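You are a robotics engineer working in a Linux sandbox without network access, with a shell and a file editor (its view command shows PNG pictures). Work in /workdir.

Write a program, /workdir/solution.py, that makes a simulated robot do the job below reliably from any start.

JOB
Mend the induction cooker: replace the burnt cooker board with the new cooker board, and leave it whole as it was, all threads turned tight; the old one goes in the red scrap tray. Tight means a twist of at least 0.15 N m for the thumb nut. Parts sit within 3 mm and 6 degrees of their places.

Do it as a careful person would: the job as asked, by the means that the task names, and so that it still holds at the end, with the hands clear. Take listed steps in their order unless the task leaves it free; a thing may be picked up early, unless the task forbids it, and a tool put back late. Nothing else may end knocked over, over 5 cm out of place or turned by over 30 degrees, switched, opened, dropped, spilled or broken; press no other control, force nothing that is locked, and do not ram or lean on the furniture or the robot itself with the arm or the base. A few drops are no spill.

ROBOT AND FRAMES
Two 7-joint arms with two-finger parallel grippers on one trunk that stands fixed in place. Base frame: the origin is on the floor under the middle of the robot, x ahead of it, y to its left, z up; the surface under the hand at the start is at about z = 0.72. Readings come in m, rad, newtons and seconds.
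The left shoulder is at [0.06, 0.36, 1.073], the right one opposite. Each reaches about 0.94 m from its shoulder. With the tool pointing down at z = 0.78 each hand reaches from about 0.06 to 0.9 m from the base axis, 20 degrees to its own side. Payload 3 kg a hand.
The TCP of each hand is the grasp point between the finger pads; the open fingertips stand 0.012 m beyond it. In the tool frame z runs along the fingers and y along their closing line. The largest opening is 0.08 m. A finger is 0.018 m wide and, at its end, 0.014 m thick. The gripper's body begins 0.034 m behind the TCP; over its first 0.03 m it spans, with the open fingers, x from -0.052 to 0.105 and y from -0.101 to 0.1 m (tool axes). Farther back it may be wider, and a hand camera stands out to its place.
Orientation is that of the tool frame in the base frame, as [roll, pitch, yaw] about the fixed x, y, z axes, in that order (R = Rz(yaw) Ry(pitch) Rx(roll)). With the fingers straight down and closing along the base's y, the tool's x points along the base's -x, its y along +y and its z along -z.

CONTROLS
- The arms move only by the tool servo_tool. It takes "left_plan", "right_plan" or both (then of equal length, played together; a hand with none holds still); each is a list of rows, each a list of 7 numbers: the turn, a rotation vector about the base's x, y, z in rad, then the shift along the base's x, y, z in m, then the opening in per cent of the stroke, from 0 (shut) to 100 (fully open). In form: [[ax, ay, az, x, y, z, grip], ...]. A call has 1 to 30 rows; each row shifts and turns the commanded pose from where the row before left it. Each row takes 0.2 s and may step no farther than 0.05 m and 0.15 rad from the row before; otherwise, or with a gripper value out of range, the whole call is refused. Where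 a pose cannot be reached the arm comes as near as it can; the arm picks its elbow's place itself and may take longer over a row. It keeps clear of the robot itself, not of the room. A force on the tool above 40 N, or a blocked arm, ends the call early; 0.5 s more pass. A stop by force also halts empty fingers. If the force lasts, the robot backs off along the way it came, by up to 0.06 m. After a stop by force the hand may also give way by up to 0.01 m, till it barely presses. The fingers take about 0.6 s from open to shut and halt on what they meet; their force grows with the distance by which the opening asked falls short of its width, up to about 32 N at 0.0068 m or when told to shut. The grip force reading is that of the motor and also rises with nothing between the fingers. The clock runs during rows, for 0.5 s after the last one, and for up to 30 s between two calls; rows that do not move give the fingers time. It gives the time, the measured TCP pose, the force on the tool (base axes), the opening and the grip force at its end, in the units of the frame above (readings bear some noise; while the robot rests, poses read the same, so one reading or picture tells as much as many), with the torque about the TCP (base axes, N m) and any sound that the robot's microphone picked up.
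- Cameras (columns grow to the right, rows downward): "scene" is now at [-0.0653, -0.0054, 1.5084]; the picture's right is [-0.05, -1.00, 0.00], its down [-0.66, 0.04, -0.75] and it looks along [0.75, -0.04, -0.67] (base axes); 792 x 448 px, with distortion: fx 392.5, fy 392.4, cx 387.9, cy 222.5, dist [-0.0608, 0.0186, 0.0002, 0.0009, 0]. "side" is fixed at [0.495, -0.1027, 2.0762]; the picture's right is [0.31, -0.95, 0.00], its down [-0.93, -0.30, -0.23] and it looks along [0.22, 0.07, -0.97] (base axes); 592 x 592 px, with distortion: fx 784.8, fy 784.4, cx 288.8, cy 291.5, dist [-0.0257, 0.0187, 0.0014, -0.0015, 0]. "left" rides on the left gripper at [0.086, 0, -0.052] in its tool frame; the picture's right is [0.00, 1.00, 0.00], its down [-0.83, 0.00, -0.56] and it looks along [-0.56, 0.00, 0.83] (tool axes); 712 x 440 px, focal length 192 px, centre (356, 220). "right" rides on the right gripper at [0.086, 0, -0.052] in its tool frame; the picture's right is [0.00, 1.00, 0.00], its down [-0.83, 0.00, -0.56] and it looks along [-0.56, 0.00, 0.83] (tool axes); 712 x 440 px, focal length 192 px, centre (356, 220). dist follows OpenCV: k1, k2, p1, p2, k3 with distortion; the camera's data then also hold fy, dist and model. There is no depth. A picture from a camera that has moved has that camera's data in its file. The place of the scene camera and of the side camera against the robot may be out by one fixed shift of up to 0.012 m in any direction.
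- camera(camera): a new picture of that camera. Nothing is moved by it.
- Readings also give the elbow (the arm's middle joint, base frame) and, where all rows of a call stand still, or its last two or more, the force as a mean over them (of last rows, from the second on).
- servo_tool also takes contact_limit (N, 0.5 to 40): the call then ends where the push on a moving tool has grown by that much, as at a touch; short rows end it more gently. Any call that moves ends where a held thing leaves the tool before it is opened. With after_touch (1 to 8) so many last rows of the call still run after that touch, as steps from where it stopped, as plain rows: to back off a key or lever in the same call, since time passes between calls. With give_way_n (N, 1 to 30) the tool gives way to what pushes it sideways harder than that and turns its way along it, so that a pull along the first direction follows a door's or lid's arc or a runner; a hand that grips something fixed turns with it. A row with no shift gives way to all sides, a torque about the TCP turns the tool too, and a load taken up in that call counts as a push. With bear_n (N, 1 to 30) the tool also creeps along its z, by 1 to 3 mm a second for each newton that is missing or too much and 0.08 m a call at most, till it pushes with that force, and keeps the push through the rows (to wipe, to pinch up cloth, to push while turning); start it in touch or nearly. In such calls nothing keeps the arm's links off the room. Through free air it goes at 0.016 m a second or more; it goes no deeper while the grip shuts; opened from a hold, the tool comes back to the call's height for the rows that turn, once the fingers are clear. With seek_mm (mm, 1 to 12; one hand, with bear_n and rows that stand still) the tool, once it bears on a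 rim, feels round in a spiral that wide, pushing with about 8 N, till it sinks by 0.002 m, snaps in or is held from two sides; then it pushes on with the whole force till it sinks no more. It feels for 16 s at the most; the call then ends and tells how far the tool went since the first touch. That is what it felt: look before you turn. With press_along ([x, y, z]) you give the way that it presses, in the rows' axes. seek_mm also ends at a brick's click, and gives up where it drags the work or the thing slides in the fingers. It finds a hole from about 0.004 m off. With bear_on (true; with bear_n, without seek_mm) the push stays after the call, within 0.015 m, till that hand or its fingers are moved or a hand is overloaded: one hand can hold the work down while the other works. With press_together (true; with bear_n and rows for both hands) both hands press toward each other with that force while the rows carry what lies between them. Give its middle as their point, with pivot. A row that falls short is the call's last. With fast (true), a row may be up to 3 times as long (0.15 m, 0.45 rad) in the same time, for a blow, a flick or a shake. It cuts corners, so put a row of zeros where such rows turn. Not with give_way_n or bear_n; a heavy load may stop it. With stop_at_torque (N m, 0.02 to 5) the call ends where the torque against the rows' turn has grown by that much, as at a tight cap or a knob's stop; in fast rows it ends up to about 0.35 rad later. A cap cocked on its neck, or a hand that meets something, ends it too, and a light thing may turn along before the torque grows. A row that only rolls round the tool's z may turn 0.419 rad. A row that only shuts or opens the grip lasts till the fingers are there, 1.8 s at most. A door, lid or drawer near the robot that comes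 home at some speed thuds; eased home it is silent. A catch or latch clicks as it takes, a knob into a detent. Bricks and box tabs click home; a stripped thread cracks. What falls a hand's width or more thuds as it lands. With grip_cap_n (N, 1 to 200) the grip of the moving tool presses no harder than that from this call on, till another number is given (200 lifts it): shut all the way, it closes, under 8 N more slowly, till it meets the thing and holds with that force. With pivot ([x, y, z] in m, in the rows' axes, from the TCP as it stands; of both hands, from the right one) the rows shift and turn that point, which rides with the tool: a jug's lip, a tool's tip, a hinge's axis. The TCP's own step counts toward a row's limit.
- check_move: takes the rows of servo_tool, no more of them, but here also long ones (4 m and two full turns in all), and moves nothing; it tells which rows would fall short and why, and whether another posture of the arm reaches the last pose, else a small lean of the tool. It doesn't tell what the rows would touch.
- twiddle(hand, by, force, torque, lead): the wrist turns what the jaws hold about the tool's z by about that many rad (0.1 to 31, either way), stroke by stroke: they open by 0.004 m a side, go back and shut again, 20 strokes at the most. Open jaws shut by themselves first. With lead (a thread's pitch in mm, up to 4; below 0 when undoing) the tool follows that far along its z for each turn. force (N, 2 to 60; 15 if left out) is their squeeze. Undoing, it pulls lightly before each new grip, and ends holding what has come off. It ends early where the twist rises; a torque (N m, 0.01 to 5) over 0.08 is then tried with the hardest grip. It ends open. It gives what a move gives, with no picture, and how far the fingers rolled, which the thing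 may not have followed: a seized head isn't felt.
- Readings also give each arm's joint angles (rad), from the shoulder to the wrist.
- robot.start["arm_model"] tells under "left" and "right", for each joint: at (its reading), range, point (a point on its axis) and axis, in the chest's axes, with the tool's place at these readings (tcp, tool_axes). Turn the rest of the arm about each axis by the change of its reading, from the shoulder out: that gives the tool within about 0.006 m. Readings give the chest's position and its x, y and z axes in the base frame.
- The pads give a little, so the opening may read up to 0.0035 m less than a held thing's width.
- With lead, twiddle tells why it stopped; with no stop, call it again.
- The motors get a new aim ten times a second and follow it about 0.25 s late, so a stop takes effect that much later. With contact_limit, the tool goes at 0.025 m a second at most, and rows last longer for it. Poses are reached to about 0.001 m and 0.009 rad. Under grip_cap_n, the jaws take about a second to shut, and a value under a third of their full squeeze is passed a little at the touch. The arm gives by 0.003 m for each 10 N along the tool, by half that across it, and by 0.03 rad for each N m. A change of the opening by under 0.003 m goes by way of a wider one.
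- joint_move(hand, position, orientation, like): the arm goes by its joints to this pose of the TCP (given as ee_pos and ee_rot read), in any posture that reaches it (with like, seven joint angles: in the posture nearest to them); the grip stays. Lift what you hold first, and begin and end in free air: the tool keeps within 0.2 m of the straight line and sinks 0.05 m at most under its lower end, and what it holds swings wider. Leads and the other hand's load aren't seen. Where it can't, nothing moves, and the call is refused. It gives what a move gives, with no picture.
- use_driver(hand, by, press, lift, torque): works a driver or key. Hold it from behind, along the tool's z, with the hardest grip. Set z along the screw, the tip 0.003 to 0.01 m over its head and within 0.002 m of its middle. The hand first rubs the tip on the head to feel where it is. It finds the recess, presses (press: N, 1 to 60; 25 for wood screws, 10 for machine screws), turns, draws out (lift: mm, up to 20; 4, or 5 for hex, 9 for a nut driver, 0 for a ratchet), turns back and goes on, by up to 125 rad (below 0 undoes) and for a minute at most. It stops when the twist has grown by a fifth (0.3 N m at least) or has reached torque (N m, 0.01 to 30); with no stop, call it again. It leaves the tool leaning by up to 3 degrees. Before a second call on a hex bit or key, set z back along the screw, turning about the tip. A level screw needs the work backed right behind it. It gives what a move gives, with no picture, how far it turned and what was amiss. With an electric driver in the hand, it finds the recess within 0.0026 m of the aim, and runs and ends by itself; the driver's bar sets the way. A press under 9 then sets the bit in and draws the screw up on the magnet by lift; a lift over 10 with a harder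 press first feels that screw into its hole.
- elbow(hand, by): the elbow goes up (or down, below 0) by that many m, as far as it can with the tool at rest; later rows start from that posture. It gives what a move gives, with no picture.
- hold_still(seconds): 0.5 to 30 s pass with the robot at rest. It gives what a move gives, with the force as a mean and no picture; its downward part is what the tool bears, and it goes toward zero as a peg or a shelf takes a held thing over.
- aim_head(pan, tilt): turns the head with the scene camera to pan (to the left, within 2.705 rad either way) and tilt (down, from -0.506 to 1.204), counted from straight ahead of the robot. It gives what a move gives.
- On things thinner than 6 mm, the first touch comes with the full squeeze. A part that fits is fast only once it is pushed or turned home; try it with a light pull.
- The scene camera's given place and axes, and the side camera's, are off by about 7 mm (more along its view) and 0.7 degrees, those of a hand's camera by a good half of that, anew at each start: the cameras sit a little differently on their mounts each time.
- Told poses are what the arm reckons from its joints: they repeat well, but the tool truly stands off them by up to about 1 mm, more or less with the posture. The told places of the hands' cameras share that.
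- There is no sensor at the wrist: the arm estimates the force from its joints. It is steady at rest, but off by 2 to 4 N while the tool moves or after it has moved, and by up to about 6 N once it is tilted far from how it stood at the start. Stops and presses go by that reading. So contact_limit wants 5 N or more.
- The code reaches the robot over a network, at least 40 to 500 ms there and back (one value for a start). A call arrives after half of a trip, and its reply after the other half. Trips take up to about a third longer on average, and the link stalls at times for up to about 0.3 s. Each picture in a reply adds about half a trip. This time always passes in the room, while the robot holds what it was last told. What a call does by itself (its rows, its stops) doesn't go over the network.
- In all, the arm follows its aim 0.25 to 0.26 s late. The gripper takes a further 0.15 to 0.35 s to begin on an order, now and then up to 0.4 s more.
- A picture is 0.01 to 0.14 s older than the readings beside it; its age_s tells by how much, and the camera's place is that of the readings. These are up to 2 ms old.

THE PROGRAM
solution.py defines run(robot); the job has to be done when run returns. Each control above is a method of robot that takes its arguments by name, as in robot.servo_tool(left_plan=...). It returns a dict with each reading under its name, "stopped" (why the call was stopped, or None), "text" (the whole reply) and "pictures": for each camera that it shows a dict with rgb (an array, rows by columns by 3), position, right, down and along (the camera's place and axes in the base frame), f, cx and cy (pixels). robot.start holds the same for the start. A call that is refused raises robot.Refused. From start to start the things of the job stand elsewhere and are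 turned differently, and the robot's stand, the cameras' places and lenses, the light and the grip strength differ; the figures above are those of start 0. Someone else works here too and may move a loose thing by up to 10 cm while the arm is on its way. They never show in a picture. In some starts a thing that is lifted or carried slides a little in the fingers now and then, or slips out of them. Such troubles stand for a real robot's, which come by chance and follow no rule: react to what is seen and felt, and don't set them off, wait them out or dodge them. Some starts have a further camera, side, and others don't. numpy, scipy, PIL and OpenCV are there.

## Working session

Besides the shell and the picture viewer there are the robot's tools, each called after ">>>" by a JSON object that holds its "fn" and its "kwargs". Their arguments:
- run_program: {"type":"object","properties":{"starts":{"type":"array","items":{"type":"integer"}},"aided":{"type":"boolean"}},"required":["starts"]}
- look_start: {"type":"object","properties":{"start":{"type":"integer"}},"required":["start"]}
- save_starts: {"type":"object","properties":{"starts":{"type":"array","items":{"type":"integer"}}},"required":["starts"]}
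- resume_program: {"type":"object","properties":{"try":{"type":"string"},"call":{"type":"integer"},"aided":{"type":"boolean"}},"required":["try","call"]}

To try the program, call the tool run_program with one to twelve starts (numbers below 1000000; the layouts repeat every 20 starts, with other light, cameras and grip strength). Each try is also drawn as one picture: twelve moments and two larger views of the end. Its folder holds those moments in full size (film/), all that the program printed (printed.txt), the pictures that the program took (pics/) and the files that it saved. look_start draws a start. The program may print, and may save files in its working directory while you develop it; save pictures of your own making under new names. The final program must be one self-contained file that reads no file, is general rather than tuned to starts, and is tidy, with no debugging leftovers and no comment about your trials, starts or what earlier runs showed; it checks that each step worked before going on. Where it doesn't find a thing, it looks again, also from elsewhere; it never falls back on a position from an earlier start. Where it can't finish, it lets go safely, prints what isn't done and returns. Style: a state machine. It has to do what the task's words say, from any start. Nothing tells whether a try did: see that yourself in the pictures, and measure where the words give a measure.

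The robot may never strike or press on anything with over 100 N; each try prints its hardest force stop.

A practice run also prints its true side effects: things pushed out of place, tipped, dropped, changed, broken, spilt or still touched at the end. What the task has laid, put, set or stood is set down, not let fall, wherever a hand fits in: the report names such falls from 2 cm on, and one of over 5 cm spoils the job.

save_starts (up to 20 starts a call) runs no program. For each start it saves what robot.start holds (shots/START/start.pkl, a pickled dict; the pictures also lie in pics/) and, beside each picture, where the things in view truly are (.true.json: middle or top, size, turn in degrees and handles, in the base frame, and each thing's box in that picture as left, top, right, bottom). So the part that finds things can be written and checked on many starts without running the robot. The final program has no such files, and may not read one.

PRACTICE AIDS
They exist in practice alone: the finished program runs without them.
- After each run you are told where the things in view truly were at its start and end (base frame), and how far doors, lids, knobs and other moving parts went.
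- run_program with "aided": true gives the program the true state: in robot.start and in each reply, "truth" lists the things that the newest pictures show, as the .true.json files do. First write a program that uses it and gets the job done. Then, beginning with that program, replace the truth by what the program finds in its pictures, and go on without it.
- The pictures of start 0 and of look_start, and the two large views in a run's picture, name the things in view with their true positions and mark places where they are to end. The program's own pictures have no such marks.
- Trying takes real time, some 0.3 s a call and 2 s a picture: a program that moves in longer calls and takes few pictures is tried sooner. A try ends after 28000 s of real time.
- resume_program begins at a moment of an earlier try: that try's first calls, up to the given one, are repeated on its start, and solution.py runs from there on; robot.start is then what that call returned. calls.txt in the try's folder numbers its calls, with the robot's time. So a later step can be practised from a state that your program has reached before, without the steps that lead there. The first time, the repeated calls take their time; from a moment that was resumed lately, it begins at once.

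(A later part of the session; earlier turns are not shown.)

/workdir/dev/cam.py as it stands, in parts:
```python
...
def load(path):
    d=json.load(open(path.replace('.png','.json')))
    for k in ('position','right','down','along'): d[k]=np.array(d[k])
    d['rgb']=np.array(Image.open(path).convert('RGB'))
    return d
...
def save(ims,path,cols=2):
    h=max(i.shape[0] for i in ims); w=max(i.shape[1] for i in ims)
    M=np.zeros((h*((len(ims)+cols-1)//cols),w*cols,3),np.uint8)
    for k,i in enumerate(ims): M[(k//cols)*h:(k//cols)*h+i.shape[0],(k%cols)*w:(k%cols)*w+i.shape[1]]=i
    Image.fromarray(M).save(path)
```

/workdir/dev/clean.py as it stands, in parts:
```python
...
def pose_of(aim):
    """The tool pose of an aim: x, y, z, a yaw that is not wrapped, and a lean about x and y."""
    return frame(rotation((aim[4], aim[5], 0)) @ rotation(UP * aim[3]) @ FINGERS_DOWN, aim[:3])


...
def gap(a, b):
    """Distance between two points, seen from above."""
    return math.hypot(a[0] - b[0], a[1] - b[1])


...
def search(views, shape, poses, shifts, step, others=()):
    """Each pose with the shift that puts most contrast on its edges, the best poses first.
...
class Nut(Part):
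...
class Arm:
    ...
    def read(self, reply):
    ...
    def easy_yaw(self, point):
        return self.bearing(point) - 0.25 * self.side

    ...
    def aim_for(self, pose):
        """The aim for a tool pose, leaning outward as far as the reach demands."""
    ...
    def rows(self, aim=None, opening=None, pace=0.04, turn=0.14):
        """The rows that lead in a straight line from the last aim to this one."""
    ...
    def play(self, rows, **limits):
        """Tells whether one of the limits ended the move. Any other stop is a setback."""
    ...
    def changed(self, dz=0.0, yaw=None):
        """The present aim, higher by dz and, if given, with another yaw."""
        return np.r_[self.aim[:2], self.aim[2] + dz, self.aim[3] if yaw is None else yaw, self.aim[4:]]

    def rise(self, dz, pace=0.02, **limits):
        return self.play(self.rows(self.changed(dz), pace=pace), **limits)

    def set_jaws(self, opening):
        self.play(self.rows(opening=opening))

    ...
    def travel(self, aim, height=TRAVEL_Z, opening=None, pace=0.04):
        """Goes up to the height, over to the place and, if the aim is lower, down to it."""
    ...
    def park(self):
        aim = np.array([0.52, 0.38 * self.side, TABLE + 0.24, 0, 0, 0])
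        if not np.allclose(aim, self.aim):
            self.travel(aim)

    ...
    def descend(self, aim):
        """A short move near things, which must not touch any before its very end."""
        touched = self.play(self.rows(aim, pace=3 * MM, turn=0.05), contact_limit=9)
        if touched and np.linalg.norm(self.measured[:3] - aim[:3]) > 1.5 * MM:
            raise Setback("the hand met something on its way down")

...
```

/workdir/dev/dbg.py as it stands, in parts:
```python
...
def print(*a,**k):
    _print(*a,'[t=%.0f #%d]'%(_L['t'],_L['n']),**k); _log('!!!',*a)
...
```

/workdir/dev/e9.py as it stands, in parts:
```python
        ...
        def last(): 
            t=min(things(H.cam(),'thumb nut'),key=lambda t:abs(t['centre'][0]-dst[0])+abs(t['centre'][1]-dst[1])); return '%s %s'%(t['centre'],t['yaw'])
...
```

```bash
cd /workdir && grep -n "_print\|_log\|truth\|open(" solution.py; python - <<'E'
import numpy as np
# true end poses as reported: board, coil (x,y,yaw), three nuts
D={112:[(811,7,-90),(755,6,-90),(805,-73),(805,85),(660,6)],113:[(813,9,-90),(755,8,-90),(806,-70),(806,88),(661,9)],
114:[(813,10,-89),(756,9,-89),(807,-69),(806,88),(661,8)],115:[(813,8,-90),(757,8,-90),(807,-71),(807,87),(662,8)],
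116:[(811,12,-89),(754,11,-89),(807,-67),(804,91),(660,9)],117:[(814,14,-89),(757,12,-88),(810,-65),(806,92),(663,10)],
118:[(811,9,-89),(754,8,-89),(806,-70),(804,88),(660,7)],119:[(807,7,-91),(751,7,-91),(800,-72),(802,86),(656,9)],
120:[(810,5,-91),(753,5,-91),(802,-74),(805,83),(658,7)],121:[(817,9,-89),(761,7,-89),(812,-70),(810,87),(666,7)],
122:[(807,11,-89),(750,11,-89),(802,-68),(800,90),(656,9)],123:[(810,8,-90),(753,8,-90),(803,-71),(804,87),(658,9)]}
c=lambda p:complex(p[0],p[1]); N0=np.array([808-69j,808+89j,663+10j])
for s,d in D.items():
    N=np.array([c(p) for p in d[2:]]); r=np.vdot(N0-N0.mean(),N-N.mean()); r/=abs(r); T=lambda z:N.mean()+r*(z-N0.mean()); a=np.degrees(np.angle(r))
    print(s,'board %.1f mm %.1f deg | coil %.1f mm %.1f deg | cooker moved %.0f mm %.1f deg'%(abs(T(815+10j)-c(d[0])),d[0][2]+90-a,abs(T(757+10j)-c(d[1])),d[1][2]+90-a,abs(T(745+10j)-(745+10j)),a))
from PIL import Image
import glob,os
W=Image.new('RGB',(4*400,3*250))
for i,s in enumerate(D):
    f=[x for x in sorted(glob.glob(f'runs/028_start{s}/pics/*.png'),key=lambda f:int(os.path.basename(f).split('_')[0]))][-1]
    W.paste(Image.open(f).convert('RGB').resize((400,250)),(400*(i%4),250*(i//4)))
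W.save('pics/ends.png')
E
tail -4 runs/028_start121/calls.txt | cut -c1-200
```

```text
488:    `step` is how far the best of these may still be from the truth.
112 board 1.4 mm 0.0 deg | coil 1.0 mm 0.0 deg | cooker moved 5 mm 0.0 deg
113 board 0.0 mm 0.0 deg | coil 1.0 mm 0.0 deg | cooker moved 2 mm 0.0 deg
114 board 0.6 mm 0.5 deg | coil 0.7 mm 0.5 deg | cooker moved 2 mm 0.5 deg
115 board 1.0 mm 0.0 deg | coil 1.0 mm 0.0 deg | cooker moved 2 mm 0.0 deg
116 board 1.3 mm -0.1 deg | coil 0.3 mm -0.1 deg | cooker moved 3 mm 1.1 deg
117 board 1.0 mm -0.4 deg | coil 0.3 mm 0.6 deg | cooker moved 2 mm 1.4 deg
118 board 1.0 mm 0.2 deg | coil 0.3 mm 0.2 deg | cooker moved 4 mm 0.8 deg
119 board 1.0 mm -0.2 deg | coil 1.2 mm -0.2 deg | cooker moved 7 mm -0.8 deg
120 board 0.7 mm 0.0 deg | coil 0.8 mm 0.0 deg | cooker moved 6 mm -1.0 deg
121 board 1.1 mm 0.3 deg | coil 1.4 mm 0.3 deg | cooker moved 4 mm 0.7 deg
122 board 1.0 mm 0.2 deg | coil 0.7 mm 0.2 deg | cooker moved 7 mm 0.8 deg
123 board 0.3 mm 0.4 deg | coil 0.8 mm 0.4 deg | cooker moved 5 mm -0.4 deg
660 1141.0 s servo_tool
661 1141.9 s elbow
662 1142.8 s elbow
663 1143.7 s elbow
```

View /workdir/pics/ends.png

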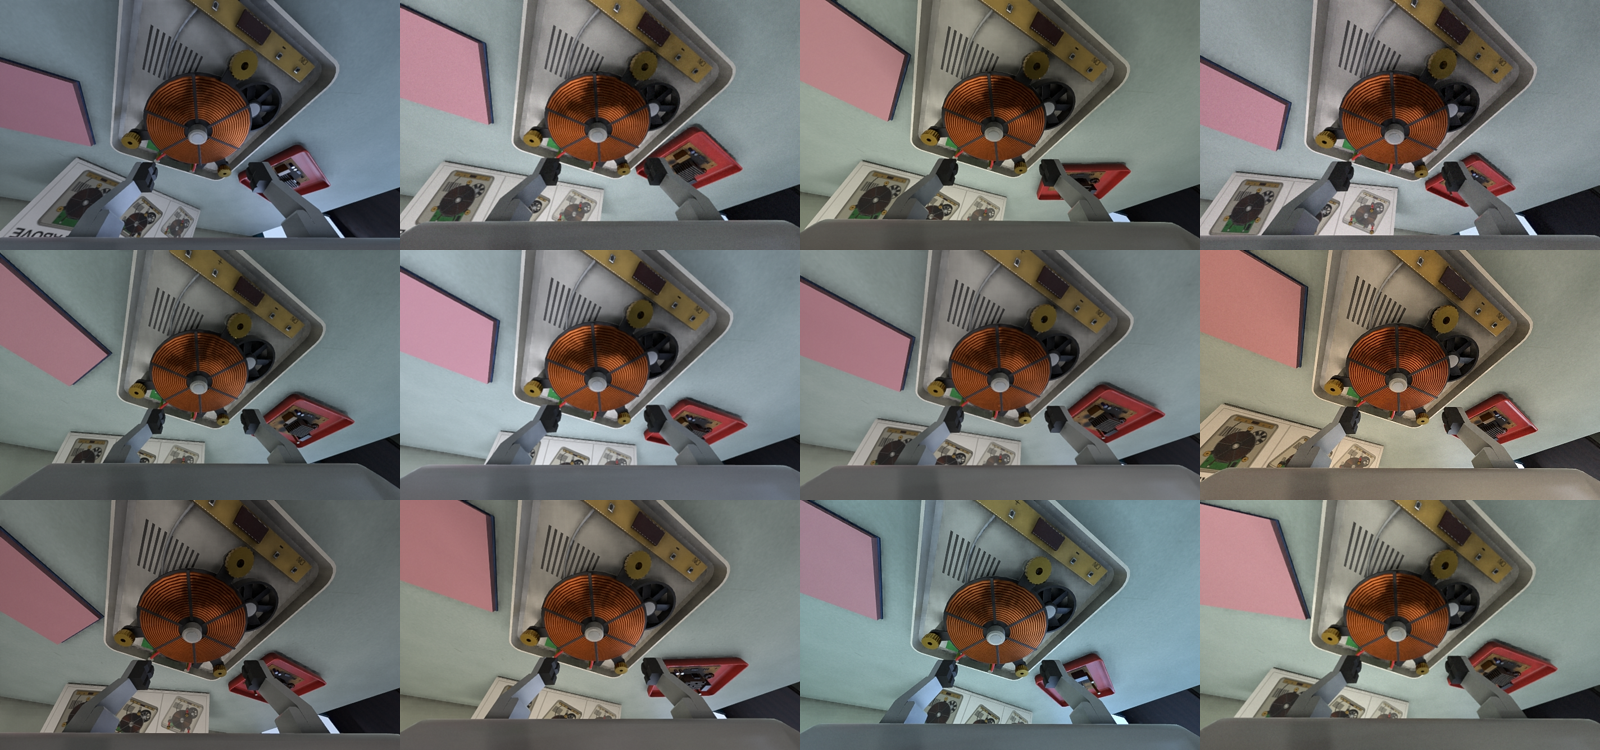

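View /workdir/runs/028_start121/film.png

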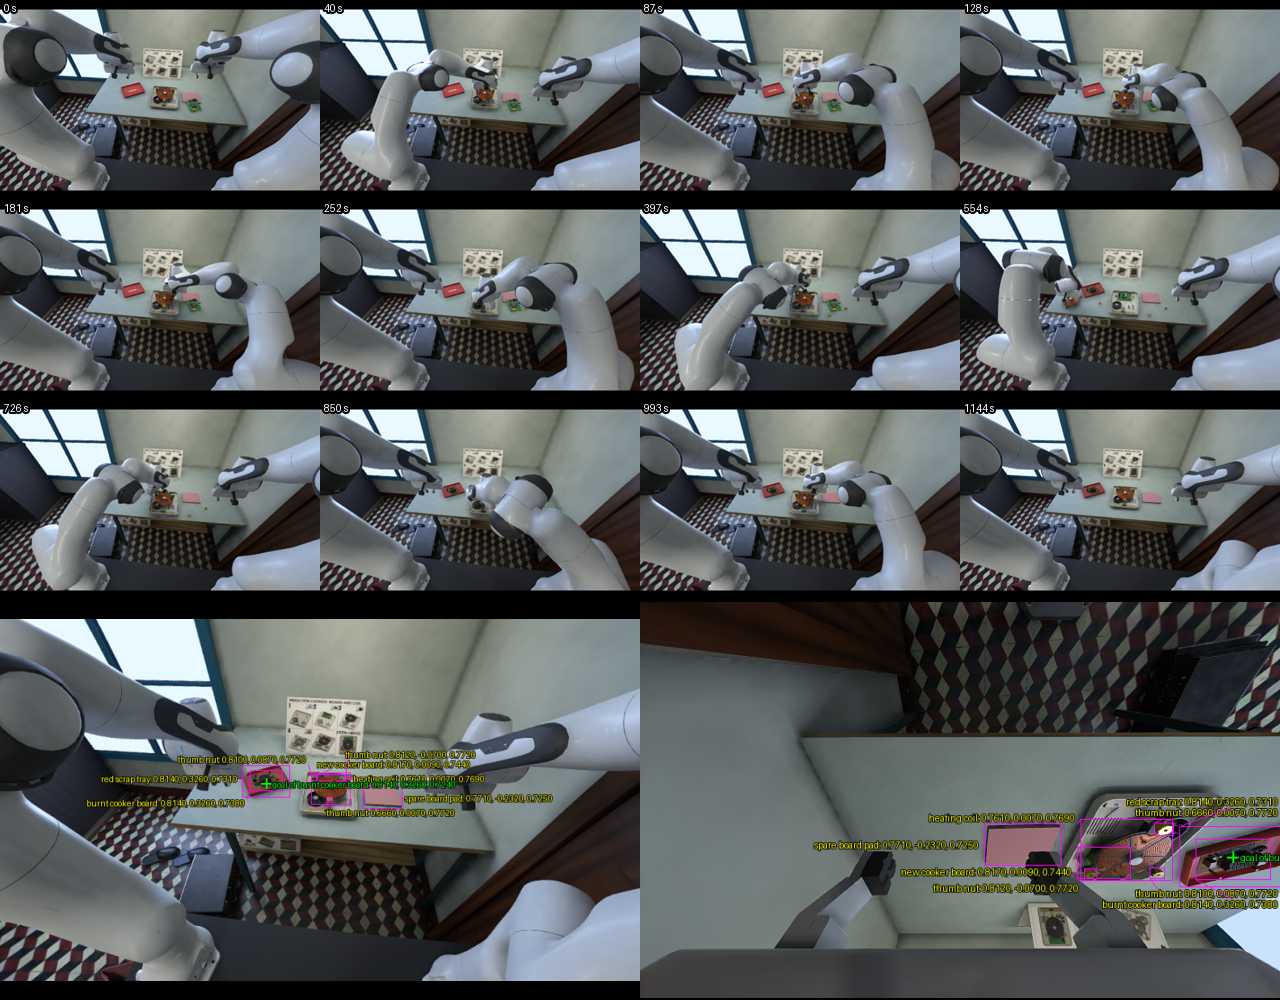

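```bash
cd /workdir && cp solution.py dev/final_028.py && cat > dev/loosen.py <<'E'

def run(robot):
    arms=Arm(robot,'right'),Arm(robot,'left')
    for (x,y),arm in zip(_NUTS,(arms[0],arms[0],arms[1])):
        for o in arms:
            if o is not arm: o.park()
        yaw=arm.easy_yaw((x,y))-0.5
        grasp=arm.aim_for(pose_of((x,y,0.764+Nut.grip_height,yaw,0,0)))
        arm.travel(grasp+np.r_[0,0,0.02,0,0,0],opening=0.034); arm.descend(grasp)
        def creep():
            arm.play(arm.rows(arm.changed(0.0,arm.aim[3]+0.02),turn=0.01)); return arm.twist
        idle=np.mean([creep() for _ in range(10)]); arm.set_jaws(0)
        print(x,y,'lean',np.degrees(np.linalg.norm(grasp[4:])).round(1),'width',round(arm.width,4),[round(float(creep()-idle),2) for _ in range(24)])
        arm.set_jaws(0.034); arm.rise(0.05)
_NUTS=[(0.666,0.007),(0.812,-0.070),(0.810,0.087)]
E
cat dev/clean.py dev/loosen.py > solution.py; cat dev/twists.py | head -20; sed -n 1,12p runs/025_start103/printed.txt | cut -c1-220
```

```text
import re,sys,glob,numpy as np
np.set_printoptions(linewidth=220,precision=2,suppress=True)
for f in sorted(sum([glob.glob(f'/workdir/runs/{r}_start*/dbg.txt') for r in sys.argv[1:]],[])):
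    cur=None; und=''
    for l in open(f):
        if '< centre_on' in l: und=l.split()[-1]
        if '> felt_twist' in l: cur=[]
        elif '< felt_twist' in l:
            a=np.array(cur); idle=a[:7].mean(); b=a[8:]-idle
            print(f.split('/')[-2][2:].replace('_start','/').ljust(5),und.rjust(7),l.split()[-1].rjust(7),'idle sd %.2f'%a[:7].std(),' '.join('%3d'%(x*100) for x in b),'| m5 %.2f last6 %.2f'%(np.convolve(b,np.ones(5)/5,'valid').max(),b[-6:].mean())); cur=None
        elif cur is not None and ' Tz ' in l: cur.append(float(re.search(r'Tz (\S+)',l)[1]))
right thumb nut tighter 9:0 -1:0 0:0 9:0 17:0 1:0 -17:0 -6:0 -2:0 -7:0 3:0 -5:0 -19:0 8:0
right thumb nut looser 14:0 19:0 31:0 39:0 36:1 33:1 35:1 39:2 27:3 32:3 26:4 29:5 42:5 27:6
front thumb nut tighter 17:0 28:0 24:0 16:0 13:0 15:0 3:0 -4:0 4:0 12:0 7:0 10:0 8:0 -4:0
front thumb nut looser 23:0 29:1 27:1 21:1 35:2 31:2 10:2 24:2 9:3 35:3 25:3 20:4 29:4 32:4
Traceback (most recent call last):
  File "solution.py", line 1758, in run
    try: _run(robot)
         ~~~~^^^^^^^
```

>>> {"fn": "resume_program", "kwargs": {"try": "028_start121", "call": 663, "aided": true}}

```text
start 121: the program ran to its end; ended at 1279 s after 122 calls; force stops 0; side effects: none; picture: runs/029_start121/film.png
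truly, at the start (base frame, m): new cooker board middle [0.671, -0.246, 0.741], turned -165.0 degrees; heating coil middle [0.757, 0.01, 0.769], turned -90.0 degrees; thumb nut middle [0.808, -0.069, 0.772], turned -90.0 degrees; thumb nut middle [0.808, 0.089, 0.772], turned -90.0 degrees; thumb nut middle [0.663, 0.01, 0.772], turned -90.0 degrees; burnt cooker board middle [0.815, 0.01, 0.744], turned -90.0 degrees; scrap top [0.814, 0.326, 0.724], turned -59.0 degrees; spare board pad middle [0.771, -0.232, 0.725], turned -88.0 degrees; red scrap tray middle [0.814, 0.326, 0.731], turned -59.0 degrees; opened induction cooker middle [0.745, 0.01, 0.745], turned -90.0 degrees
truly, at the end (base frame, m): new cooker board middle [0.818, 0.009, 0.744], turned -90.0 degrees; heating coil middle [0.761, 0.007, 0.769], turned -90.0 degrees; thumb nut middle [0.812, -0.071, 0.772], turned -102.0 degrees; thumb nut middle [0.811, 0.087, 0.772], turned -100.0 degrees; thumb nut middle [0.666, 0.007, 0.772], turned -128.0 degrees; burnt cooker board middle [0.814, 0.326, 0.738], turned -59.0 degrees; scrap top [0.814, 0.326, 0.724], turned -59.0 degrees; opened induction cooker middle [0.748, 0.008, 0.745], turned -90.0 degrees; red scrap tray middle [0.814, 0.326, 0.731], turned -59.0 degrees; spare board pad middle [0.771, -0.232, 0.725], turned -88.0 degrees; cooker leaflet middle [1.157, 0.063, 0.853], turned -90.0 degrees
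0.666 0.007 lean 0.0 width 0.021 [-0.15, -0.05, 0.11, 0.1, 0.04, 0.01, -0.08, 0.05, -0.23, -0.2, -0.17, -0.23, -0.09, -0.12, -0.17, -0.16, -0.04, -0.12, -0.04, -0.08, -0.17, -0.24, -0.09, -0.03]
0.812 -0.07 lean 4.4 width 0.0207 [-0.39, -0.21, -0.36, -0.35, -0.24, -0.38, -0.38, -0.41, -0.29, -0.38, -0.3, -0.24, -0.22, -0.28, -0.26, -0.23, -0.21, -0.18, -0.26, -0.21, -0.07, -0.09, -0.08, -0.03]
0.81 0.087 lean 2.3 width 0.0212 [-0.1, -0.08, -0.03, -0.07, -0.01, -0.02, -0.09, -0.08, -0.24, -0.21, -0.21, -0.36, -0.29, -0.32, -0.4, -0.35, -0.3, -0.25, -0.31, -0.27, -0.24, -0.13, -0.13, -0.28]
```

```bash
cd /workdir && cp dev/final_028.py solution.py; python dev/twists.py 027 | cut -c1-170 | head -60; grep -n "thumb nut\|felt_twist" runs/027_start77/dbg.txt | sed -n '/SCREW_ON left/,$p' | grep "see \|=====\|< felt" | cut -c1-150 | head -70
```

```text
7/64   0.0001  0.3976 idle sd 0.05  20   6   7   2  -9   8  -4  14  21  39  22  33  44  41  32  16 | m5 0.36 last6 0.32
7/64   0.0001  0.3838 idle sd 0.04  22  18  25  21  25  43  37  33  32  32  39  26  24  32  32  29 | m5 0.36 last6 0.31
7/64   0.0001  0.3481 idle sd 0.05  11  -1  -1   5  14  25  14  32  27  42  35  22  30  27  20  16 | m5 0.32 last6 0.25
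7/66   0.0002  0.1124 idle sd 0.04  -1   2  -2  -1  -1  -7  -6  -5   1   8  13   2  10  12  10   6 | m5 0.10 last6 0.09
7/66  -0.0000  0.3938 idle sd 0.04   5  14  23  22  42  38  36  28  38  39  33  32  27  29  32  23 | m5 0.37 last6 0.30
7/66   0.0002  0.3290 idle sd 0.03   6  -6  14  11  20  18  19  25  30  39   8  25  29  32  28  37 | m5 0.31 last6 0.27
7/66   0.0001  0.0186 idle sd 0.10   7  -3   0  -6  -9  -3  -1   0   5  -3  -5  -9   2  -7   5   0 | m5 -0.00 last6 -0.02
7/66  -0.0003  0.2957 idle sd 0.06  21  19   6  -3   0   8  13   1  -8   5  18  37  28  22  18  20 | m5 0.26 last6 0.24
7/69   0.0001  0.3290 idle sd 0.05  11  10  33  35  29  33  34  25  13   8  24  13  10  -3   1  -4 | m5 0.33 last6 0.07
7/69   0.0001  0.4838 idle sd 0.10  17  43  28  18  34   3   1   3  14  31  52  57  34  25  30  28 | m5 0.41 last6 0.38
7/69   0.0002  0.0838 idle sd 0.10   0  -5  15   9   0  -3   0  11   2   0   1   1   2   0   8  12 | m5 0.05 last6 0.05
7/69  -0.0001  0.4524 idle sd 0.06   4   6   1 -23  17  19  33  39  51  37  46  39  27  25  17  16 | m5 0.43 last6 0.29
7/75   0.0000  0.4076 idle sd 0.07  36  24  25  14  44  32  45  34  40  27  17  28   6  12  21  18 | m5 0.39 last6 0.17
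7/75   0.0001  0.3371 idle sd 0.07  24  18  13  13   8  -2  -9   8  18  27  38  28  33  14  20  11 | m5 0.30 last6 0.25
7/75   0.0002  0.1857 idle sd 0.10  24  15  14   6  15  14  17  -2  -4  10  12  10  15  16  13  25 | m5 0.16 last6 0.16
7/75   0.0001  0.3029 idle sd 0.06 -11  -1  17  26  33  31  24  23  11  -2   5  12   7  -6  -8  -3 | m5 0.28 last6 0.01
7/76   0.0001  0.3957 idle sd 0.04  -5   8  20  25  23  18  27  34  56  23  29   9  41  21  25  14 | m5 0.34 last6 0.24
7/76   0.0002  0.3810 idle sd 0.04  20  14  11  -4 -10  -1  12  27  29  40  44  26  31  38  24  19 | m5 0.36 last6 0.31
7/76   0.0000  0.0462 idle sd 0.08  -3   3   9   0   5  -3   2   2   0   4   9  -5  -2   8   0   4 | m5 0.04 last6 0.02
7/76  -0.0003  0.3071 idle sd 0.03   6  11 -19 -10   2  19  25  23  29  31  30  27  31  24  18   7 | m5 0.30 last6 0.24
7/77   0.0001  0.5671 idle sd 0.07  46  54  43  54  27  11   7   1   9   4  15  40  61  54  53  56 | m5 0.54 last6 0.47
7/77   0.0003  0.1133 idle sd 0.06   2   7   9   1 -10  -4 -13 -15   9   6   6  20   8   0   6  17 | m5 0.10 last6 0.10
7/77   0.0002  0.3481 idle sd 0.05  35  13  -5 -10   3  13  35  30  37  37  22  27  26  26  23  26 | m5 0.32 last6 0.25
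7/77  -0.0003  0.3338 idle sd 0.11  15  12   8  27  27  15  17  24  25  35  30  33  27  29   4  21 | m5 0.32 last6 0.25
7/78   0.0000  0.4124 idle sd 0.09   3  23  -1   1  17  27  27  34  27  39  33  46  43  26  12  36 | m5 0.38 last6 0.33
7/78   0.0001  0.2286 idle sd 0.02  22  24  20   0   9  -9  -6  -2   0  -8 -19  -7   0   9   6  17 | m5 0.16 last6 0.01
7/78   0.0001  0.2748 idle sd 0.03  38  24  20  25  29  22  19   9   8   6  -7   0  -8   8  27  34 | m5 0.27 last6 0.09
7/78   0.0003  0.3519 idle sd 0.02  14  18  21  37  35  31  31  20  26  12  12  11  11   9   9  12 | m5 0.32 last6 0.12
7/79   0.0001  0.3610 idle sd 0.10  42  35  30  32  42  31  28  33  27  29  24  22   4  18  19  -3 | m5 0.37 last6 0.14
7/79   0.0001  0.5252 idle sd 0.07  10  14  -9   0   7  30  32  40  48  51  56  39  34  21  24  23 | m5 0.48 last6 0.34
7/79  -0.0000  0.0748 idle sd 0.05   3   4   7   5 -10   6   8   8  -2  -4  10  -2   0  -5   0  -5 | m5 0.04 last6 -0.01
7/79  -0.0003  0.4814 idle sd 0.05  10   7  17  27  38  56  45  43  32  33  44  38  10  21   4   6 | m5 0.43 last6 0.21
7/82   0.0001  0.3148 idle sd 0.05  30  36  28  29  32  23  25  21  13  12   8   7 -10  -6   7   1 | m5 0.31 last6 0.01
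7/82   0.0002  0.3714 idle sd 0.05  25  10   5  14  -1   0   0  10  20  22  47  33  31  24  32  26 | m5 0.34 last6 0.32
7/82   0.0001  0.0481 idle sd 0.05   0  -2  -9  -6  -3   0   3   7   4  -9  -1  -1   0  -5  -1  -6 | m5 0.02 last6 -0.03
7/82  -0.0002  0.3938 idle sd 0.04  32  16  18  15  14  29  37  39  40  23  31  31  31  29   0  19 | m5 0.35 last6 0.24
7/84   0.0000  0.3857 idle sd 0.08 -27  -3 -16  -5   6  11   5   6  29  25   6   7  26  41  25  48 | m5 0.30 last6 0.26
7/84   0.0003  0.3867 idle sd 0.08  20   2 -10  -5  12  37  23  16  26  53  37  25  12  26  38  22 | m5 0.31 last6 0.27
7/84  -0.0002  0.3886 idle sd 0.07  28  43  35  33  40  34  19  41  34  39   0  11  15   7  -5  -3 | m5 0.38 last6 0.05
7/87   0.0001  0.4267 idle sd 0.04  43  40  45  36  40  42  45  40  37  24  17  25  18  16  14  10 | m5 0.42 last6 0.17
7/87   0.0001  0.3633 idle sd 0.04  27  34  15  17  10   8  13  19  26  43  33  33  26  14  14  14 | m5 0.32 last6 0.22
7/87   0.0002  0.0181 idle sd 0.07   1 -10  -6  -8  -9  -5  -8   3   6  -3   2  -3  -9 -19 -20 -21 | m5 0.01 last6 -0.12
7/87   0.0000  0.4905 idle sd 0.06   7   6  13  24  39  46  48  49  41  46  48  51  44  33  41  30 | m5 0.48 last6 0.42
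7/91   0.0002  0.4376 idle sd 0.08  31  47  32  40  47  43  33  40  32  31  22  15  12  -2   8  26 | m5 0.42 last6 0.14
7/91   0.0004  0.2710 idle sd 0.13  13  24  18  20  11  23  19  37  16  27  25  17   5  20   7  13 | m5 0.25 last6 0.15
7/91   0.0002  0.4476 idle sd 0.05  11  12   9  13   2  -5  -6   3  10  32  43  43  47  40  37  27 | m5 0.42 last6 0.40
670: 689.2 #397 ===== SCREW_ON left thumb nut | LOO LOO MOU SCR MOU LOO LOO LOO drawn 68
676: 692.2 #401   see left thumb nut True (645.3 220.7 720.0 y0.4 t0.0) 0.87/0.50 [401] true(646 219 720 y-56 t0)
681: 694.3 #403   see left thumb nut True (645.7 220.9 720.0 y0.4 t0.0) 0.87/0.50 [403] true(646 219 720 y-56 t0)
686: 700.7 #408   see left thumb nut True (646.2 220.7 735.0 y0.4 t0.0) 0.88/0.42 [408] true(647 219 735 y-56 t0)
689: 704.1 #410   see left thumb nut True (737.8 89.1 785.1 y58.3 t0.0) 0.87/0.50 [410] true(738 88 785 y2 t1)
693: 706.5 #413   see left thumb nut True (739.7 89.3 775.8 y58.7 t0.0) 0.92/0.50 [413] true(740 88 775 y3 t0)
696: 707.4 #415   see left thumb nut True (738.5 89.3 775.7 y58.7 t0.0) 0.90/0.50 [415] true(739 88 776 y3 t0)
708: 719.3 #421 ===== TIGHTEN left thumb nut | LOO LOO MOU SCR MOU LOO LOO MOU drawn 68
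715: 727.2 #425   see left thumb nut True (738.2 89.3 769.7 y0.3 t0.0) 0.94/0.50 [425] true(738 88 770 y134 t0)
721: 729.9 #428   see left thumb nut True (738.1 89.2 769.8 y0.3 t0.0) 0.90/0.50 [428] true(738 88 770 y134 t0)
730: 746.6 #434   see left thumb nut True (737.6 89.3 768.5 y0.4 t0.0) 0.94/0.50 [434] true(738 88 769 y35 t0)
741: 768.5 #442   see left thumb nut True (737.2 89.7 766.8 y0.5 t0.0) 0.84/0.50 [442] true(738 89 767 y67 t0)
752: 791.3 #450   see left thumb nut True (736.6 90.1 764.9 y0.6 t0.0) 0.88/0.50 [450] true(737 89 765 y100 t0)
759: 798.8 #454   see left thumb nut True (736.3 90.5 764.3 y0.8 t0.0) 0.89/0.50 [454] true(737 89 764 y-37 t0)
787: 823.5 #479 < felt_twist 0.5671
790: 826.3 #481 ===== SCREW_ON front thumb nut | LOO LOO MOU SCR MOU LOO LOO TIG drawn 68
797: 834.1 #486   see front thumb nut True (641.8 -201.2 720.1 y0.1 t0.0) 0.89/0.50 [486] true(643 -201 720 y-51 t0)
802: 836.2 #488   see front thumb nut True (641.7 -200.8 719.9 y0.1 t0.0) 0.87/0.50 [488] true(643 -201 720 y-51 t0)
807: 842.9 #493   see front thumb nut True (639.4 -200.9 736.4 y0.2 t0.0) 0.76/0.42 [493] true(643 -202 735 y-51 t0)
813: 852.1 #498   see front thumb nut True (590.0 10.7 784.5 y-176.3 t0.0) 0.76/0.50 [498] true(588 10 783 y132 t0)
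817: 854.5 #501   see front thumb nut True (591.5 8.6 775.0 y-176.3 t0.0) 0.76/0.50 [501] true(590 8 773 y132 t0)
820: 855.5 #503   see front thumb nut True (590.4 9.6 775.2 y-176.3 t0.0) 0.80/0.50 [503] true(589 9 773 y132 t0)
823: 856.4 #505   see front thumb nut True (591.6 9.4 775.5 y-176.3 t0.0) 0.73/0.50 [505] true(590 9 774 y132 t0)
835: 867.7 #511 ===== TIGHTEN front thumb nut | LOO LOO MOU SCR MOU LOO MOU TIG drawn 68
842: 875.7 #515   see front thumb nut True (588.4 9.0 769.3 y0.9 t0.0) 0.81/0.50 [515] true(589 8 770 y-98 t0)
848: 878.5 #518   see front thumb nut True (588.3 8.8 769.8 y1.0 t0.0) 0.84/0.50 [518] true(589 8 770 y-98 t0)
857: 895.2 #524   see front thumb nut True (588.2 8.3 768.0 y1.0 t0.0) 0.89/0.50 [524] true(589 8 769 y163 t0)
866: 909.2 #530   see front thumb nut True (587.4 8.2 767.6 y1.1 t0.0) 0.88/0.50 [530] true(589 8 768 y-106 t0)
873: 918.0 #534   see front thumb nut True (587.0 8.1 766.9 y1.1 t0.0) 0.81/0.50 [534] true(588 8 767 y24 t0)
880: 923.4 #538   see front thumb nut True (587.3 8.3 766.9 y1.2 t0.0) 0.79/0.50 [538] true(588 8 767 y-33 t0)
889: 941.2 #544   see front thumb nut True (586.4 7.7 765.4 y1.2 t0.0) 0.85/0.50 [544] true(587 7 766 y-133 t0)
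898: 959.9 #550   see front thumb nut True (584.9 6.8 764.4 y1.4 t0.0) 0.83/0.50 [550] true(586 6 765 y157 t0)
926: 984.6 #575 < felt_twist 0.1133
931: 987.5 #578   see front thumb nut True (584.8 6.9 764.3 y1.5 t0.0) 0.81/0.50 [578] true(586 6 764 y99 t0)
959:1012.4 #603 < felt_twist 0.3481
962:1015.5 #605 ===== SCREW_ON right thumb nut | LOO LOO MOU SCR MOU LOO TIG TIG drawn 68
968:1020.6 #609   see right thumb nut True (704.8 -138.8 734.7 y63.3 t179.8) 0.80/0.40 [609] true(706 -139 720 y103 t180)
975:1027.2 #613   see right thumb nut True (704.9 -138.4 734.8 y64.7 t179.4) 0.80/0.40 [613] true(706 -139 720 y103 t180)
983:1034.7 #618   see right thumb nut True (704.5 -137.9 734.6 y74.8 t179.1) 0.88/0.40 [618] true(706 -139 720 y103 t180)
988:1042.0 #623   see right thumb nut True (705.5 -137.2 750.0 y85.1 t179.2) 0.73/0.42 [623] true(707 -138 735 y104 t180)
994:1048.3 #625   see right thumb nut True (639.4 -202.4 800.2 y107.6 t110.7) 0.77/0.42 [625] true(634 -201 783 y-22 t110)
1004:1063.5 #632   see right thumb nut False None 0.00/0.77 [] true(655 -204 720 y23 t0)
1006:1066.8 #634   see right thumb nut True (654.3 -203.7 719.6 y0.0 t0.0) 0.94/0.55 [632, 634] true(655 -204 720 y23 t0)
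1007:1066.8 #634 ===== SCREW_ON right thumb nut | LOO LOO MOU SCR MOU LOO TIG TIG drawn 68
1013:1072.1 #638   see right thumb nut True (654.2 -204.2 719.6 y0.0 t0.0) 0.87/0.50 [638] true(655 -204 720 y23 t0)
1018:1074.0 #640   see right thumb nut True (654.2 -203.6 719.5 y0.0 t0.0) 0.89/0.50 [640] true(655 -204 720 y23 t0)
1023:1080.4 #645   see right thumb nut True (652.1 -203.6 736.3 y0.1 t0.0) 0.80/0.42 [645] true(655 -204 736 y23 t0)
1026:1086.4 #647   see right thumb nut True (732.4 -70.0 784.8 y172.1 t0.0) 0.79/0.50 [647] true(732 -70 784 y-165 t0)
1030:1088.7 #650   see right thumb nut True (732.0 -67.8 776.0 y172.2 t0.0) 0.81/0.50 [650] true(731 -68 775 y-165 t0)
1033:1089.6 #652   see right thumb nut True (732.0 -69.1 776.0 y172.2 t0.0) 0.86/0.50 [652] true(731 -69 775 y-165 t0)
1036:1090.6 #654   see right thumb nut True (732.0 -67.6 774.6 y172.3 t0.0) 0.80/0.50 [654] true(731 -68 773 y-165 t0)
1039:1091.5 #656   see right thumb nut True (732.1 -69.1 775.6 y172.3 t0.0) 0.84/0.50 [656] true(731 -69 775 y-165 t0)
1051:1105.1 #662 ===== TIGHTEN right thumb nut | LOO LOO MOU SCR MOU MOU TIG TIG drawn 68
1058:1113.2 #666   see right thumb nut True (728.3 -70.1 769.3 y0.8 t0.0) 0.90/0.50 [666] true(730 -71 770 y-41 t0)
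1064:1115.9 #669   see right thumb nut True (728.8 -69.9 769.4 y0.8 t0.0) 0.79/0.50 [669] true(730 -71 770 y-41 t0)
1073:1128.9 #675   see right thumb nut True (728.4 -69.7 768.7 y0.7 t0.0) 0.83/0.50 [675] true(730 -71 769 y29 t0)
1084:1153.6 #683   see right thumb nut True (728.1 -69.9 766.8 y0.7 t0.0) 0.84/0.50 [683] true(729 -71 767 y59 t0)
1095:1173.0 #691   see right thumb nut True (727.4 -70.6 765.1 y0.4 t0.0) 0.81/0.50 [691] true(729 -71 766 y-81 t0)
1102:1181.5 #695   see right thumb nut True (726.7 -70.7 764.7 y0.2 t0.0) 0.77/0.50 [695] true(728 -71 765 y49 t0)
1109:1189.3 #699   see right thumb nut True (725.5 -72.2 764.5 y-0.2 t0.0) 0.82/0.50 [699] true(727 -73 764 y179 t0)
1137:1214.5 #724 < felt_twist 0.3338
```

```bash
cd /workdir && cat > dev/turns.py <<'E'
import re,numpy as np,math
# true end: (x,y,yaw) of right, left, front nut
END={82:[(805,-69,-6),(802,88,4),(659,7,1)],87:[(804,-169,-6),(806,-11,8),(660,-89,-3)],91:[(805,-70,60),(803,87,5),(659,7,13)],64:[(803,-71,-8),(805,86,-15),(659,9,4)],
66:[(805,-70,22),(802,88,24),(658,7,111)],69:[(801,-73,-5),(804,85,144),(657,9,-1)],75:[(810,-69,1),(809,89,30),(664,9,2)],76:[(801,-74,-7),(801,84,-11),(656,5,3)],
77:[(791,-72,59),(792,86,-130),(646,7,2)],78:[(804,-68,6),(803,89,-13),(658,9,134)],79:[(807,-70,37),(806,87,2),(662,8,2)],84:[(800,-73,42),(802,85,9),(656,8,3)]}
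for s,E in END.items():
    L=open(f'/workdir/runs/027_start{s}/dbg.txt').read().splitlines()
    N=np.array([complex(*e[:2]) for e in E]); N0=np.array([808-69j,808+89j,663+10j]); a=np.degrees(np.angle(np.vdot(N0-N0.mean(),N-N.mean())))
    out=[]
    for name,e in zip(('right','left','front'),E):
        i=[k for k,l in enumerate(L) if '===== TIGHTEN '+name in l][-1]
        pat=r'see %s thumb nut True .* y(\S+) t.*true\(\S+ \S+ (\S+) y(\S+) '%name
        after=[m for l in L[i:] if (m:=re.search(pat,l))][0]; before=[m for l in L[:i] if (m:=re.search(pat,l))][-1]
        ft=[l.split()[-1] for l in L[i:] if '< felt_twist' in l or '=====' in l]; 
        out.append('%s %4.0f'%(name,((e[2]-a)-(float(before[3])-float(after[1]))+180)%360-180))
    print(s,' | '.join(out))
E
python dev/turns.py
```

```text
82 right -125 | left -124 | front -121
87 right -128 | left -126 | front -128
91 right -125 | left -127 | front -118
64 right -126 | left -127 | front -126
66 right -128 | left -125 | front -125
69 right -132 | left -128 | front -130
75 right -129 | left -130 | front -128
76 right -126 | left -125 | front -121
77 right -135 | left -133 | front -129
78 right -126 | left -123 | front -126
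79 right -131 | left -131 | front -132
84 right -129 | left -124 | front -129
```

```bash
cd /workdir && sed -n 1,26p dev/dbg.py | cut -c1-220; cat > dev/curve.py <<'E'

def run(robot):
    import pickle
    arm=Arm(robot,'right'); x,y=0.659,0.007; last={}
    st=robot.servo_tool
    class R:
        Refused=robot.Refused; elbow=staticmethod(robot.elbow); camera=staticmethod(robot.camera)
        @staticmethod
        def servo_tool(**k):
            last['r']=st(**k); return last['r']
    arm.robot=R
    def true(r):
        t=min((t for t in r.get('truth',[]) if t['name']=='thumb nut'),key=lambda t:gap(t['middle'],(x,y)),default=None)
        return t and {k:v for k,v in t.items() if k!='box'}
    yaw=arm.easy_yaw((x,y))-0.5
    grasp=np.r_[x,y,0.764+Nut.grip_height,yaw,0,0]
    arm.travel(grasp+np.r_[0,0,0.02,0,0,0],opening=0.032); print(true(robot.camera(camera='right'))); arm.descend(grasp)
    out=[]
    def sweep(d,n,tag):
        for _ in range(n):
            arm.play(arm.rows(arm.changed(0.0,arm.aim[3]+d),turn=0.02)); out.append((tag,arm.measured[3],arm.twist,true(last['r'])))
    for cycle in range(5):
        y0=yaw+0.23*cycle
        for shut in (False,True):
            arm.set_jaws(0.032); arm.play(arm.rows(arm.changed(0,y0-0.12))); sweep(0.04,3,'pre')
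            if shut: arm.set_jaws(0)
            sweep(0.04,20,(cycle,shut,'loosen'))
            if shut: print(cycle,'loose',true(robot.camera(camera='right')))
            sweep(-0.04,20 if cycle<3 else 32,(cycle,shut,'tighten'))
            if shut: print(cycle,'tight',true(robot.camera(camera='right')))
    arm.set_jaws(0.034); arm.rise(0.05)
    pickle.dump(out,open('curve.pkl','wb'))
E
cat dev/clean.py dev/curve.py > solution.py
```

```text
# ===== dev instrumentation =====
import pickle as _pk, time as _tm
_L={'t':0,'n':0,'truth':[],'views':[],'pic':None,'depth':0}
def _ps(P): return 'None' if P is None else '(%.1f %.1f %.1f y%.1f t%.1f)'%(*(P[:3,3]*1e3),math.degrees(heading(P)),math.degrees(tilt(P)))
_LOG=open('dbg.txt','w')
def _log(*a): _print('%6.1f #%d'%(_L['t'],_L['n']),*a,file=_LOG,flush=True)
class _R:
    def __init__(s,r): s.r=r; s.start=r.start; s.Refused=r.Refused
    def __getattr__(s,k):
        def f(**kw):
            r=getattr(s.r,k)(**kw); _L['n']+=1
            if 't' in r: _L['t']=r['t']
            if k=='camera': _L['truth']=r.get('truth',[]); _L['pic']=_L['n']
            else:
                h='left' if 'left_plan' in kw else 'right'
                ex=[l for l in r['text'].split('\n') if l and not l.startswith(('left','right','chest','head','t:','stops so far'))]
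                _log('   .',h[0],len(kw.get(h+'_plan',[])),[round(x*1e3,1) for x in r[h+'_ee_pos']],'F',r[h+'_force'],'Tz',r[h+'_ft_torque'][2],'w',r[h+'_gripper_width'],*[e[:150] for e in ex])
            return r
        return f
_TN={'cooker':'opened induction cooker','tray':'red scrap tray','coil':'heating coil','burnt board':'burnt cooker board','new board':'new cooker board'}
def _truth(part):
    c=[t for t in _L['truth'] if t['name']==_TN.get(part.name,'thumb nut')]
    if not c or part.pose is None: return ''
    t=min(c,key=lambda t:gap(t['centre'],part.place)); return 'true(%d %d %d y%d t%d)'%(t['centre'][0]*1e3+.5,math.floor(t['centre'][1]*1e3+.5),t['foot_top_z'][0]*1e3+.5,(t['yaw']+270)%360-180,t['tilt'])
```

>>> {"fn": "resume_program", "kwargs": {"try": "027_start91", "call": 590, "aided": true}}

```text
start 91: the program crashed; ended at 1050 s after 2 calls; force stops 0; side effects: none; picture: runs/030_start91/film.png
truly, at the start (base frame, m): new cooker board middle [0.822, -0.251, 0.744], turned 142.0 degrees; heating coil middle [0.757, 0.01, 0.769], turned -90.0 degrees; thumb nut middle [0.808, -0.069, 0.772], turned -90.0 degrees; thumb nut middle [0.808, 0.089, 0.772], turned -90.0 degrees; thumb nut middle [0.663, 0.01, 0.772], turned -90.0 degrees; burnt cooker board middle [0.815, 0.01, 0.744], turned -90.0 degrees; scrap top [0.782, 0.306, 0.724], turned -113.0 degrees; red scrap tray middle [0.782, 0.306, 0.731], turned -113.0 degrees; opened induction cooker middle [0.745, 0.01, 0.745], turned -90.0 degrees
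truly, at the end (base frame, m): new cooker board middle [0.81, 0.009, 0.744], turned -89.0 degrees; heating coil middle [0.754, 0.008, 0.769], turned -89.0 degrees; thumb nut middle [0.805, -0.07, 0.772], turned 60.0 degrees; thumb nut middle [0.803, 0.087, 0.772], turned 5.0 degrees; thumb nut middle [0.659, 0.007, 0.772], turned 13.0 degrees; burnt cooker board middle [0.783, 0.308, 0.738], turned 67.0 degrees; scrap top [0.782, 0.306, 0.724], turned -113.0 degrees; opened induction cooker middle [0.741, 0.008, 0.745], turned -89.0 degrees; spare board pad middle [0.853, -0.243, 0.725], turned -83.0 degrees; red scrap tray middle [0.782, 0.306, 0.731], turned -113.0 degrees; cooker leaflet middle [1.108, -0.04, 0.853], turned -76.0 degrees
Traceback (most recent call last):
  File "solution.py", line 1733, in run
    arm.travel(grasp+np.r_[0,0,0.02,0,0,0],opening=0.032); print(true(robot.camera(camera='right'))); arm.descend(grasp)
                                                                 ~~~~^^^^^^^^^^^^^^^^^^^^^^^^^^^^^^
  File "solution.py", line 1729, in true
    t=min((t for t in r.get('truth',[]) if t['name']=='thumb nut'),key=lambda t:gap(t['middle'],(x,y)),default=None)
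  File "solution.py", line 1729, in <lambda>
    t=min((t for t in r.get('truth',[]) if t['name']=='thumb nut'),key=lambda t:gap(t['middle'],(x,y)),default=None)
                                                                                    ~^^^^^^^^^^
KeyError: 'middle'
```

```bash
cd /workdir && md5sum dev/final_028.py && sed -i "s/t\['middle'\]/t['centre']/; s/return t and {k:v for k,v in t.items() if k!='box'}/return t and round((t['yaw']+180)%360-180,1)/" dev/curve.py && cat dev/clean.py dev/curve.py > solution.py && python -m py_compile solution.py && grep -n "centre\|return t and" dev/curve.py
```

```text
5c5213ba43767081b565388f9cbf7419  dev/final_028.py
13:        t=min((t for t in r.get('truth',[]) if t['name']=='thumb nut'),key=lambda t:gap(t['centre'],(x,y)),default=None)
14:        return t and round((t['yaw']+180)%360-180,1)
```

>>> {"fn": "resume_program", "kwargs": {"try": "027_start91", "call": 590, "aided": true}}

```text
start 91: the program ran to its end; ended at 1556 s after 518 calls; force stops 0; side effects: none; picture: runs/031_start91/film.png
truly, at the start (base frame, m): new cooker board middle [0.822, -0.251, 0.744], turned 142.0 degrees; heating coil middle [0.757, 0.01, 0.769], turned -90.0 degrees; thumb nut middle [0.808, -0.069, 0.772], turned -90.0 degrees; thumb nut middle [0.808, 0.089, 0.772], turned -90.0 degrees; thumb nut middle [0.663, 0.01, 0.772], turned -90.0 degrees; burnt cooker board middle [0.815, 0.01, 0.744], turned -90.0 degrees; scrap top [0.782, 0.306, 0.724], turned -113.0 degrees; red scrap tray middle [0.782, 0.306, 0.731], turned -113.0 degrees; opened induction cooker middle [0.745, 0.01, 0.745], turned -90.0 degrees
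truly, at the end (base frame, m): new cooker board middle [0.809, 0.01, 0.744], turned -89.0 degrees; heating coil middle [0.752, 0.008, 0.769], turned -90.0 degrees; thumb nut middle [0.803, -0.07, 0.772], turned 60.0 degrees; thumb nut middle [0.802, 0.088, 0.772], turned 5.0 degrees; thumb nut middle [0.658, 0.008, 0.772], turned 3.0 degrees; burnt cooker board middle [0.783, 0.308, 0.738], turned 67.0 degrees; scrap top [0.782, 0.306, 0.724], turned -113.0 degrees; opened induction cooker middle [0.74, 0.008, 0.745], turned -90.0 degrees; spare board pad middle [0.853, -0.243, 0.725], turned -83.0 degrees; red scrap tray middle [0.782, 0.306, 0.731], turned -113.0 degrees; cooker leaflet middle [1.108, -0.04, 0.853], turned -76.0 degrees
13.0
0 loose 60.0
0 tight 18.0
1 loose 64.0
1 tight 26.0
2 loose 72.0
2 tight 27.0
3 loose 68.0
3 tight 4.0
4 loose 41.0
4 tight 3.0
```

```bash
cd /workdir && cp dev/final_028.py solution.py && python - <<'E'
import pickle,numpy as np
o=pickle.load(open('runs/031_start91/curve.pkl','rb'))
for c in range(5):
  for w in ('loosen','tighten'):
    b=[x for x in o if x[0]==(c,False,w)]; s=[x for x in o if x[0]==(c,True,w)]
    print(c,w[0],'base',' '.join('%3d'%(x[2]*100) for x in b))
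    print(c,w[0],'shut',' '.join('%3d'%(x[2]*100) for x in s))
    print(c,w[0],'yaw ',' '.join('%3d'%(x[3] if x[3] is not None else -99) for x in s))
E
```

```text
0 l base  12  15   8   6  14  15  15  12  17  19  10  15  19  14  14  17  14  20  12  16
0 l shut -14  -9  -5  -4  -7   7   7   7   2   4   5   5   8   4   2   8   9  25  11  10
0 l yaw   15  18  20  23  25  28  30  32  34  37  39  42  44  47  49  51  53  56  58  60
0 t base  13  17  18  15  21  10   5   7  15  30  26   4   8   3  10  18   9  12  13   9
0 t shut   0   6   3   5   6   0   9   9  18   3  19  21  18  26  16  24  14  21  24  23
0 t yaw   59  56  54  52  50  47  45  43  41  39  36  34  32  30  28  26  24  22  20  18
1 l base  24  18   3  12  12  17  18  16  19  17  20  11  19  14  20  10  13  20  22  33
1 l shut  -7  -2  12   5 -11  -2   3   4  20  17  25   8  11   9  16   4  -7  -5   6   1
1 l yaw   20  22  25  27  29  31  33  36  38  40  43  45  48  50  52  54  57  59  61  64
1 t base  10   1  14  22  22  22  23  15  18  20  14  13   5   7   2   3  17  10  14  30
1 t shut  10  20   6   6  10   8  14  20  17  16  16  16  26  20  20  17  30  23   4  16
1 t yaw   62  59  57  55  52  50  47  46  43  41  39  36  34  32  30  28  27  26  26  26
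2 l base   1  -3   2   8   4  17  35  18  21  22   6   9  10   2   6  12   3  13  16  13
2 l shut  12  16  15  10   6   4   6   9  14  17  15  18  11  12  12  -2  -9  -1  -6  -1
2 l yaw   28  31  33  35  38  40  42  45  47  49  51  54  56  58  61  63  65  68  70  72
2 t base  14   5  12  16  13   8  17  21  15   7  13   8   8   9   5  12  24  14  12   4
2 t shut   2  15  21  23  15  15   8   0   9   8   8   7  16  13  16  23  18  16  21  21
2 t yaw   70  68  66  63  61  59  56  54  52  50  47  45  43  40  38  36  34  31  29  27
3 l base  10   9  10  15   7   7   7   9   8   9  11  11  12   9  14  23  13  16  19  24
3 l shut  -3  -8  -6   5  -2  -1   0   2   3   1   6   9  18  10  12   9  -1   6  11   7
3 l yaw   26  27  29  32  34  36  39  41  43  45  48  50  52  55  57  59  61  64  66  68
3 t base  20  20  20  25  18  18  15  18  21   9  18   8  13  22  15  22  11  -3  12  12  20  15  14  11  -1   3   9  14  11  14  17  17
3 t shut  16   6  10  19  15  17  25  22  18  12   4  12  20   8  11  18  22  26  13  16  14  32  11  31  28  24  24  33  45  35  44  33
3 t yaw   66  64  61  59  57  55  52  50  48  45  43  41  39  36  34  32  30  27  25  23  20  18  16  14  12  10   8   7   5   5   4   4
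4 l base   2  -3   5  12  20  17  21  16  14   8   9  13   7   6  -8  -4   3  10  11   8
4 l shut  30   1   7  -8   0 -10 -16   5 -11 -10  -7  -8  -3  17  18  17   8  20  15   4
4 l yaw    4   4   4   5   6   8  10  13  15  17  20  22  24  27  29  31  34  36  38  41
4 t base   1  -4  -2  11   0   7  13  11   6   2   1   1   7  11   8  16  10   8  17  24  20  14  15   8   4  -4   2   2   8  13   5   5
4 t shut  12  13  19  20  12  18  19  17  24  18  20  36  27  30  45  32  46  39  56  42  47  22  28  19  27  24  38  32  36   8  11  12
4 t yaw   39  37  35  33  31  29  27  25  23  21  19  17  16  14  12  10   8   7   5   5   4   4   4   4   4   3   3   3   3   3   3   3
```

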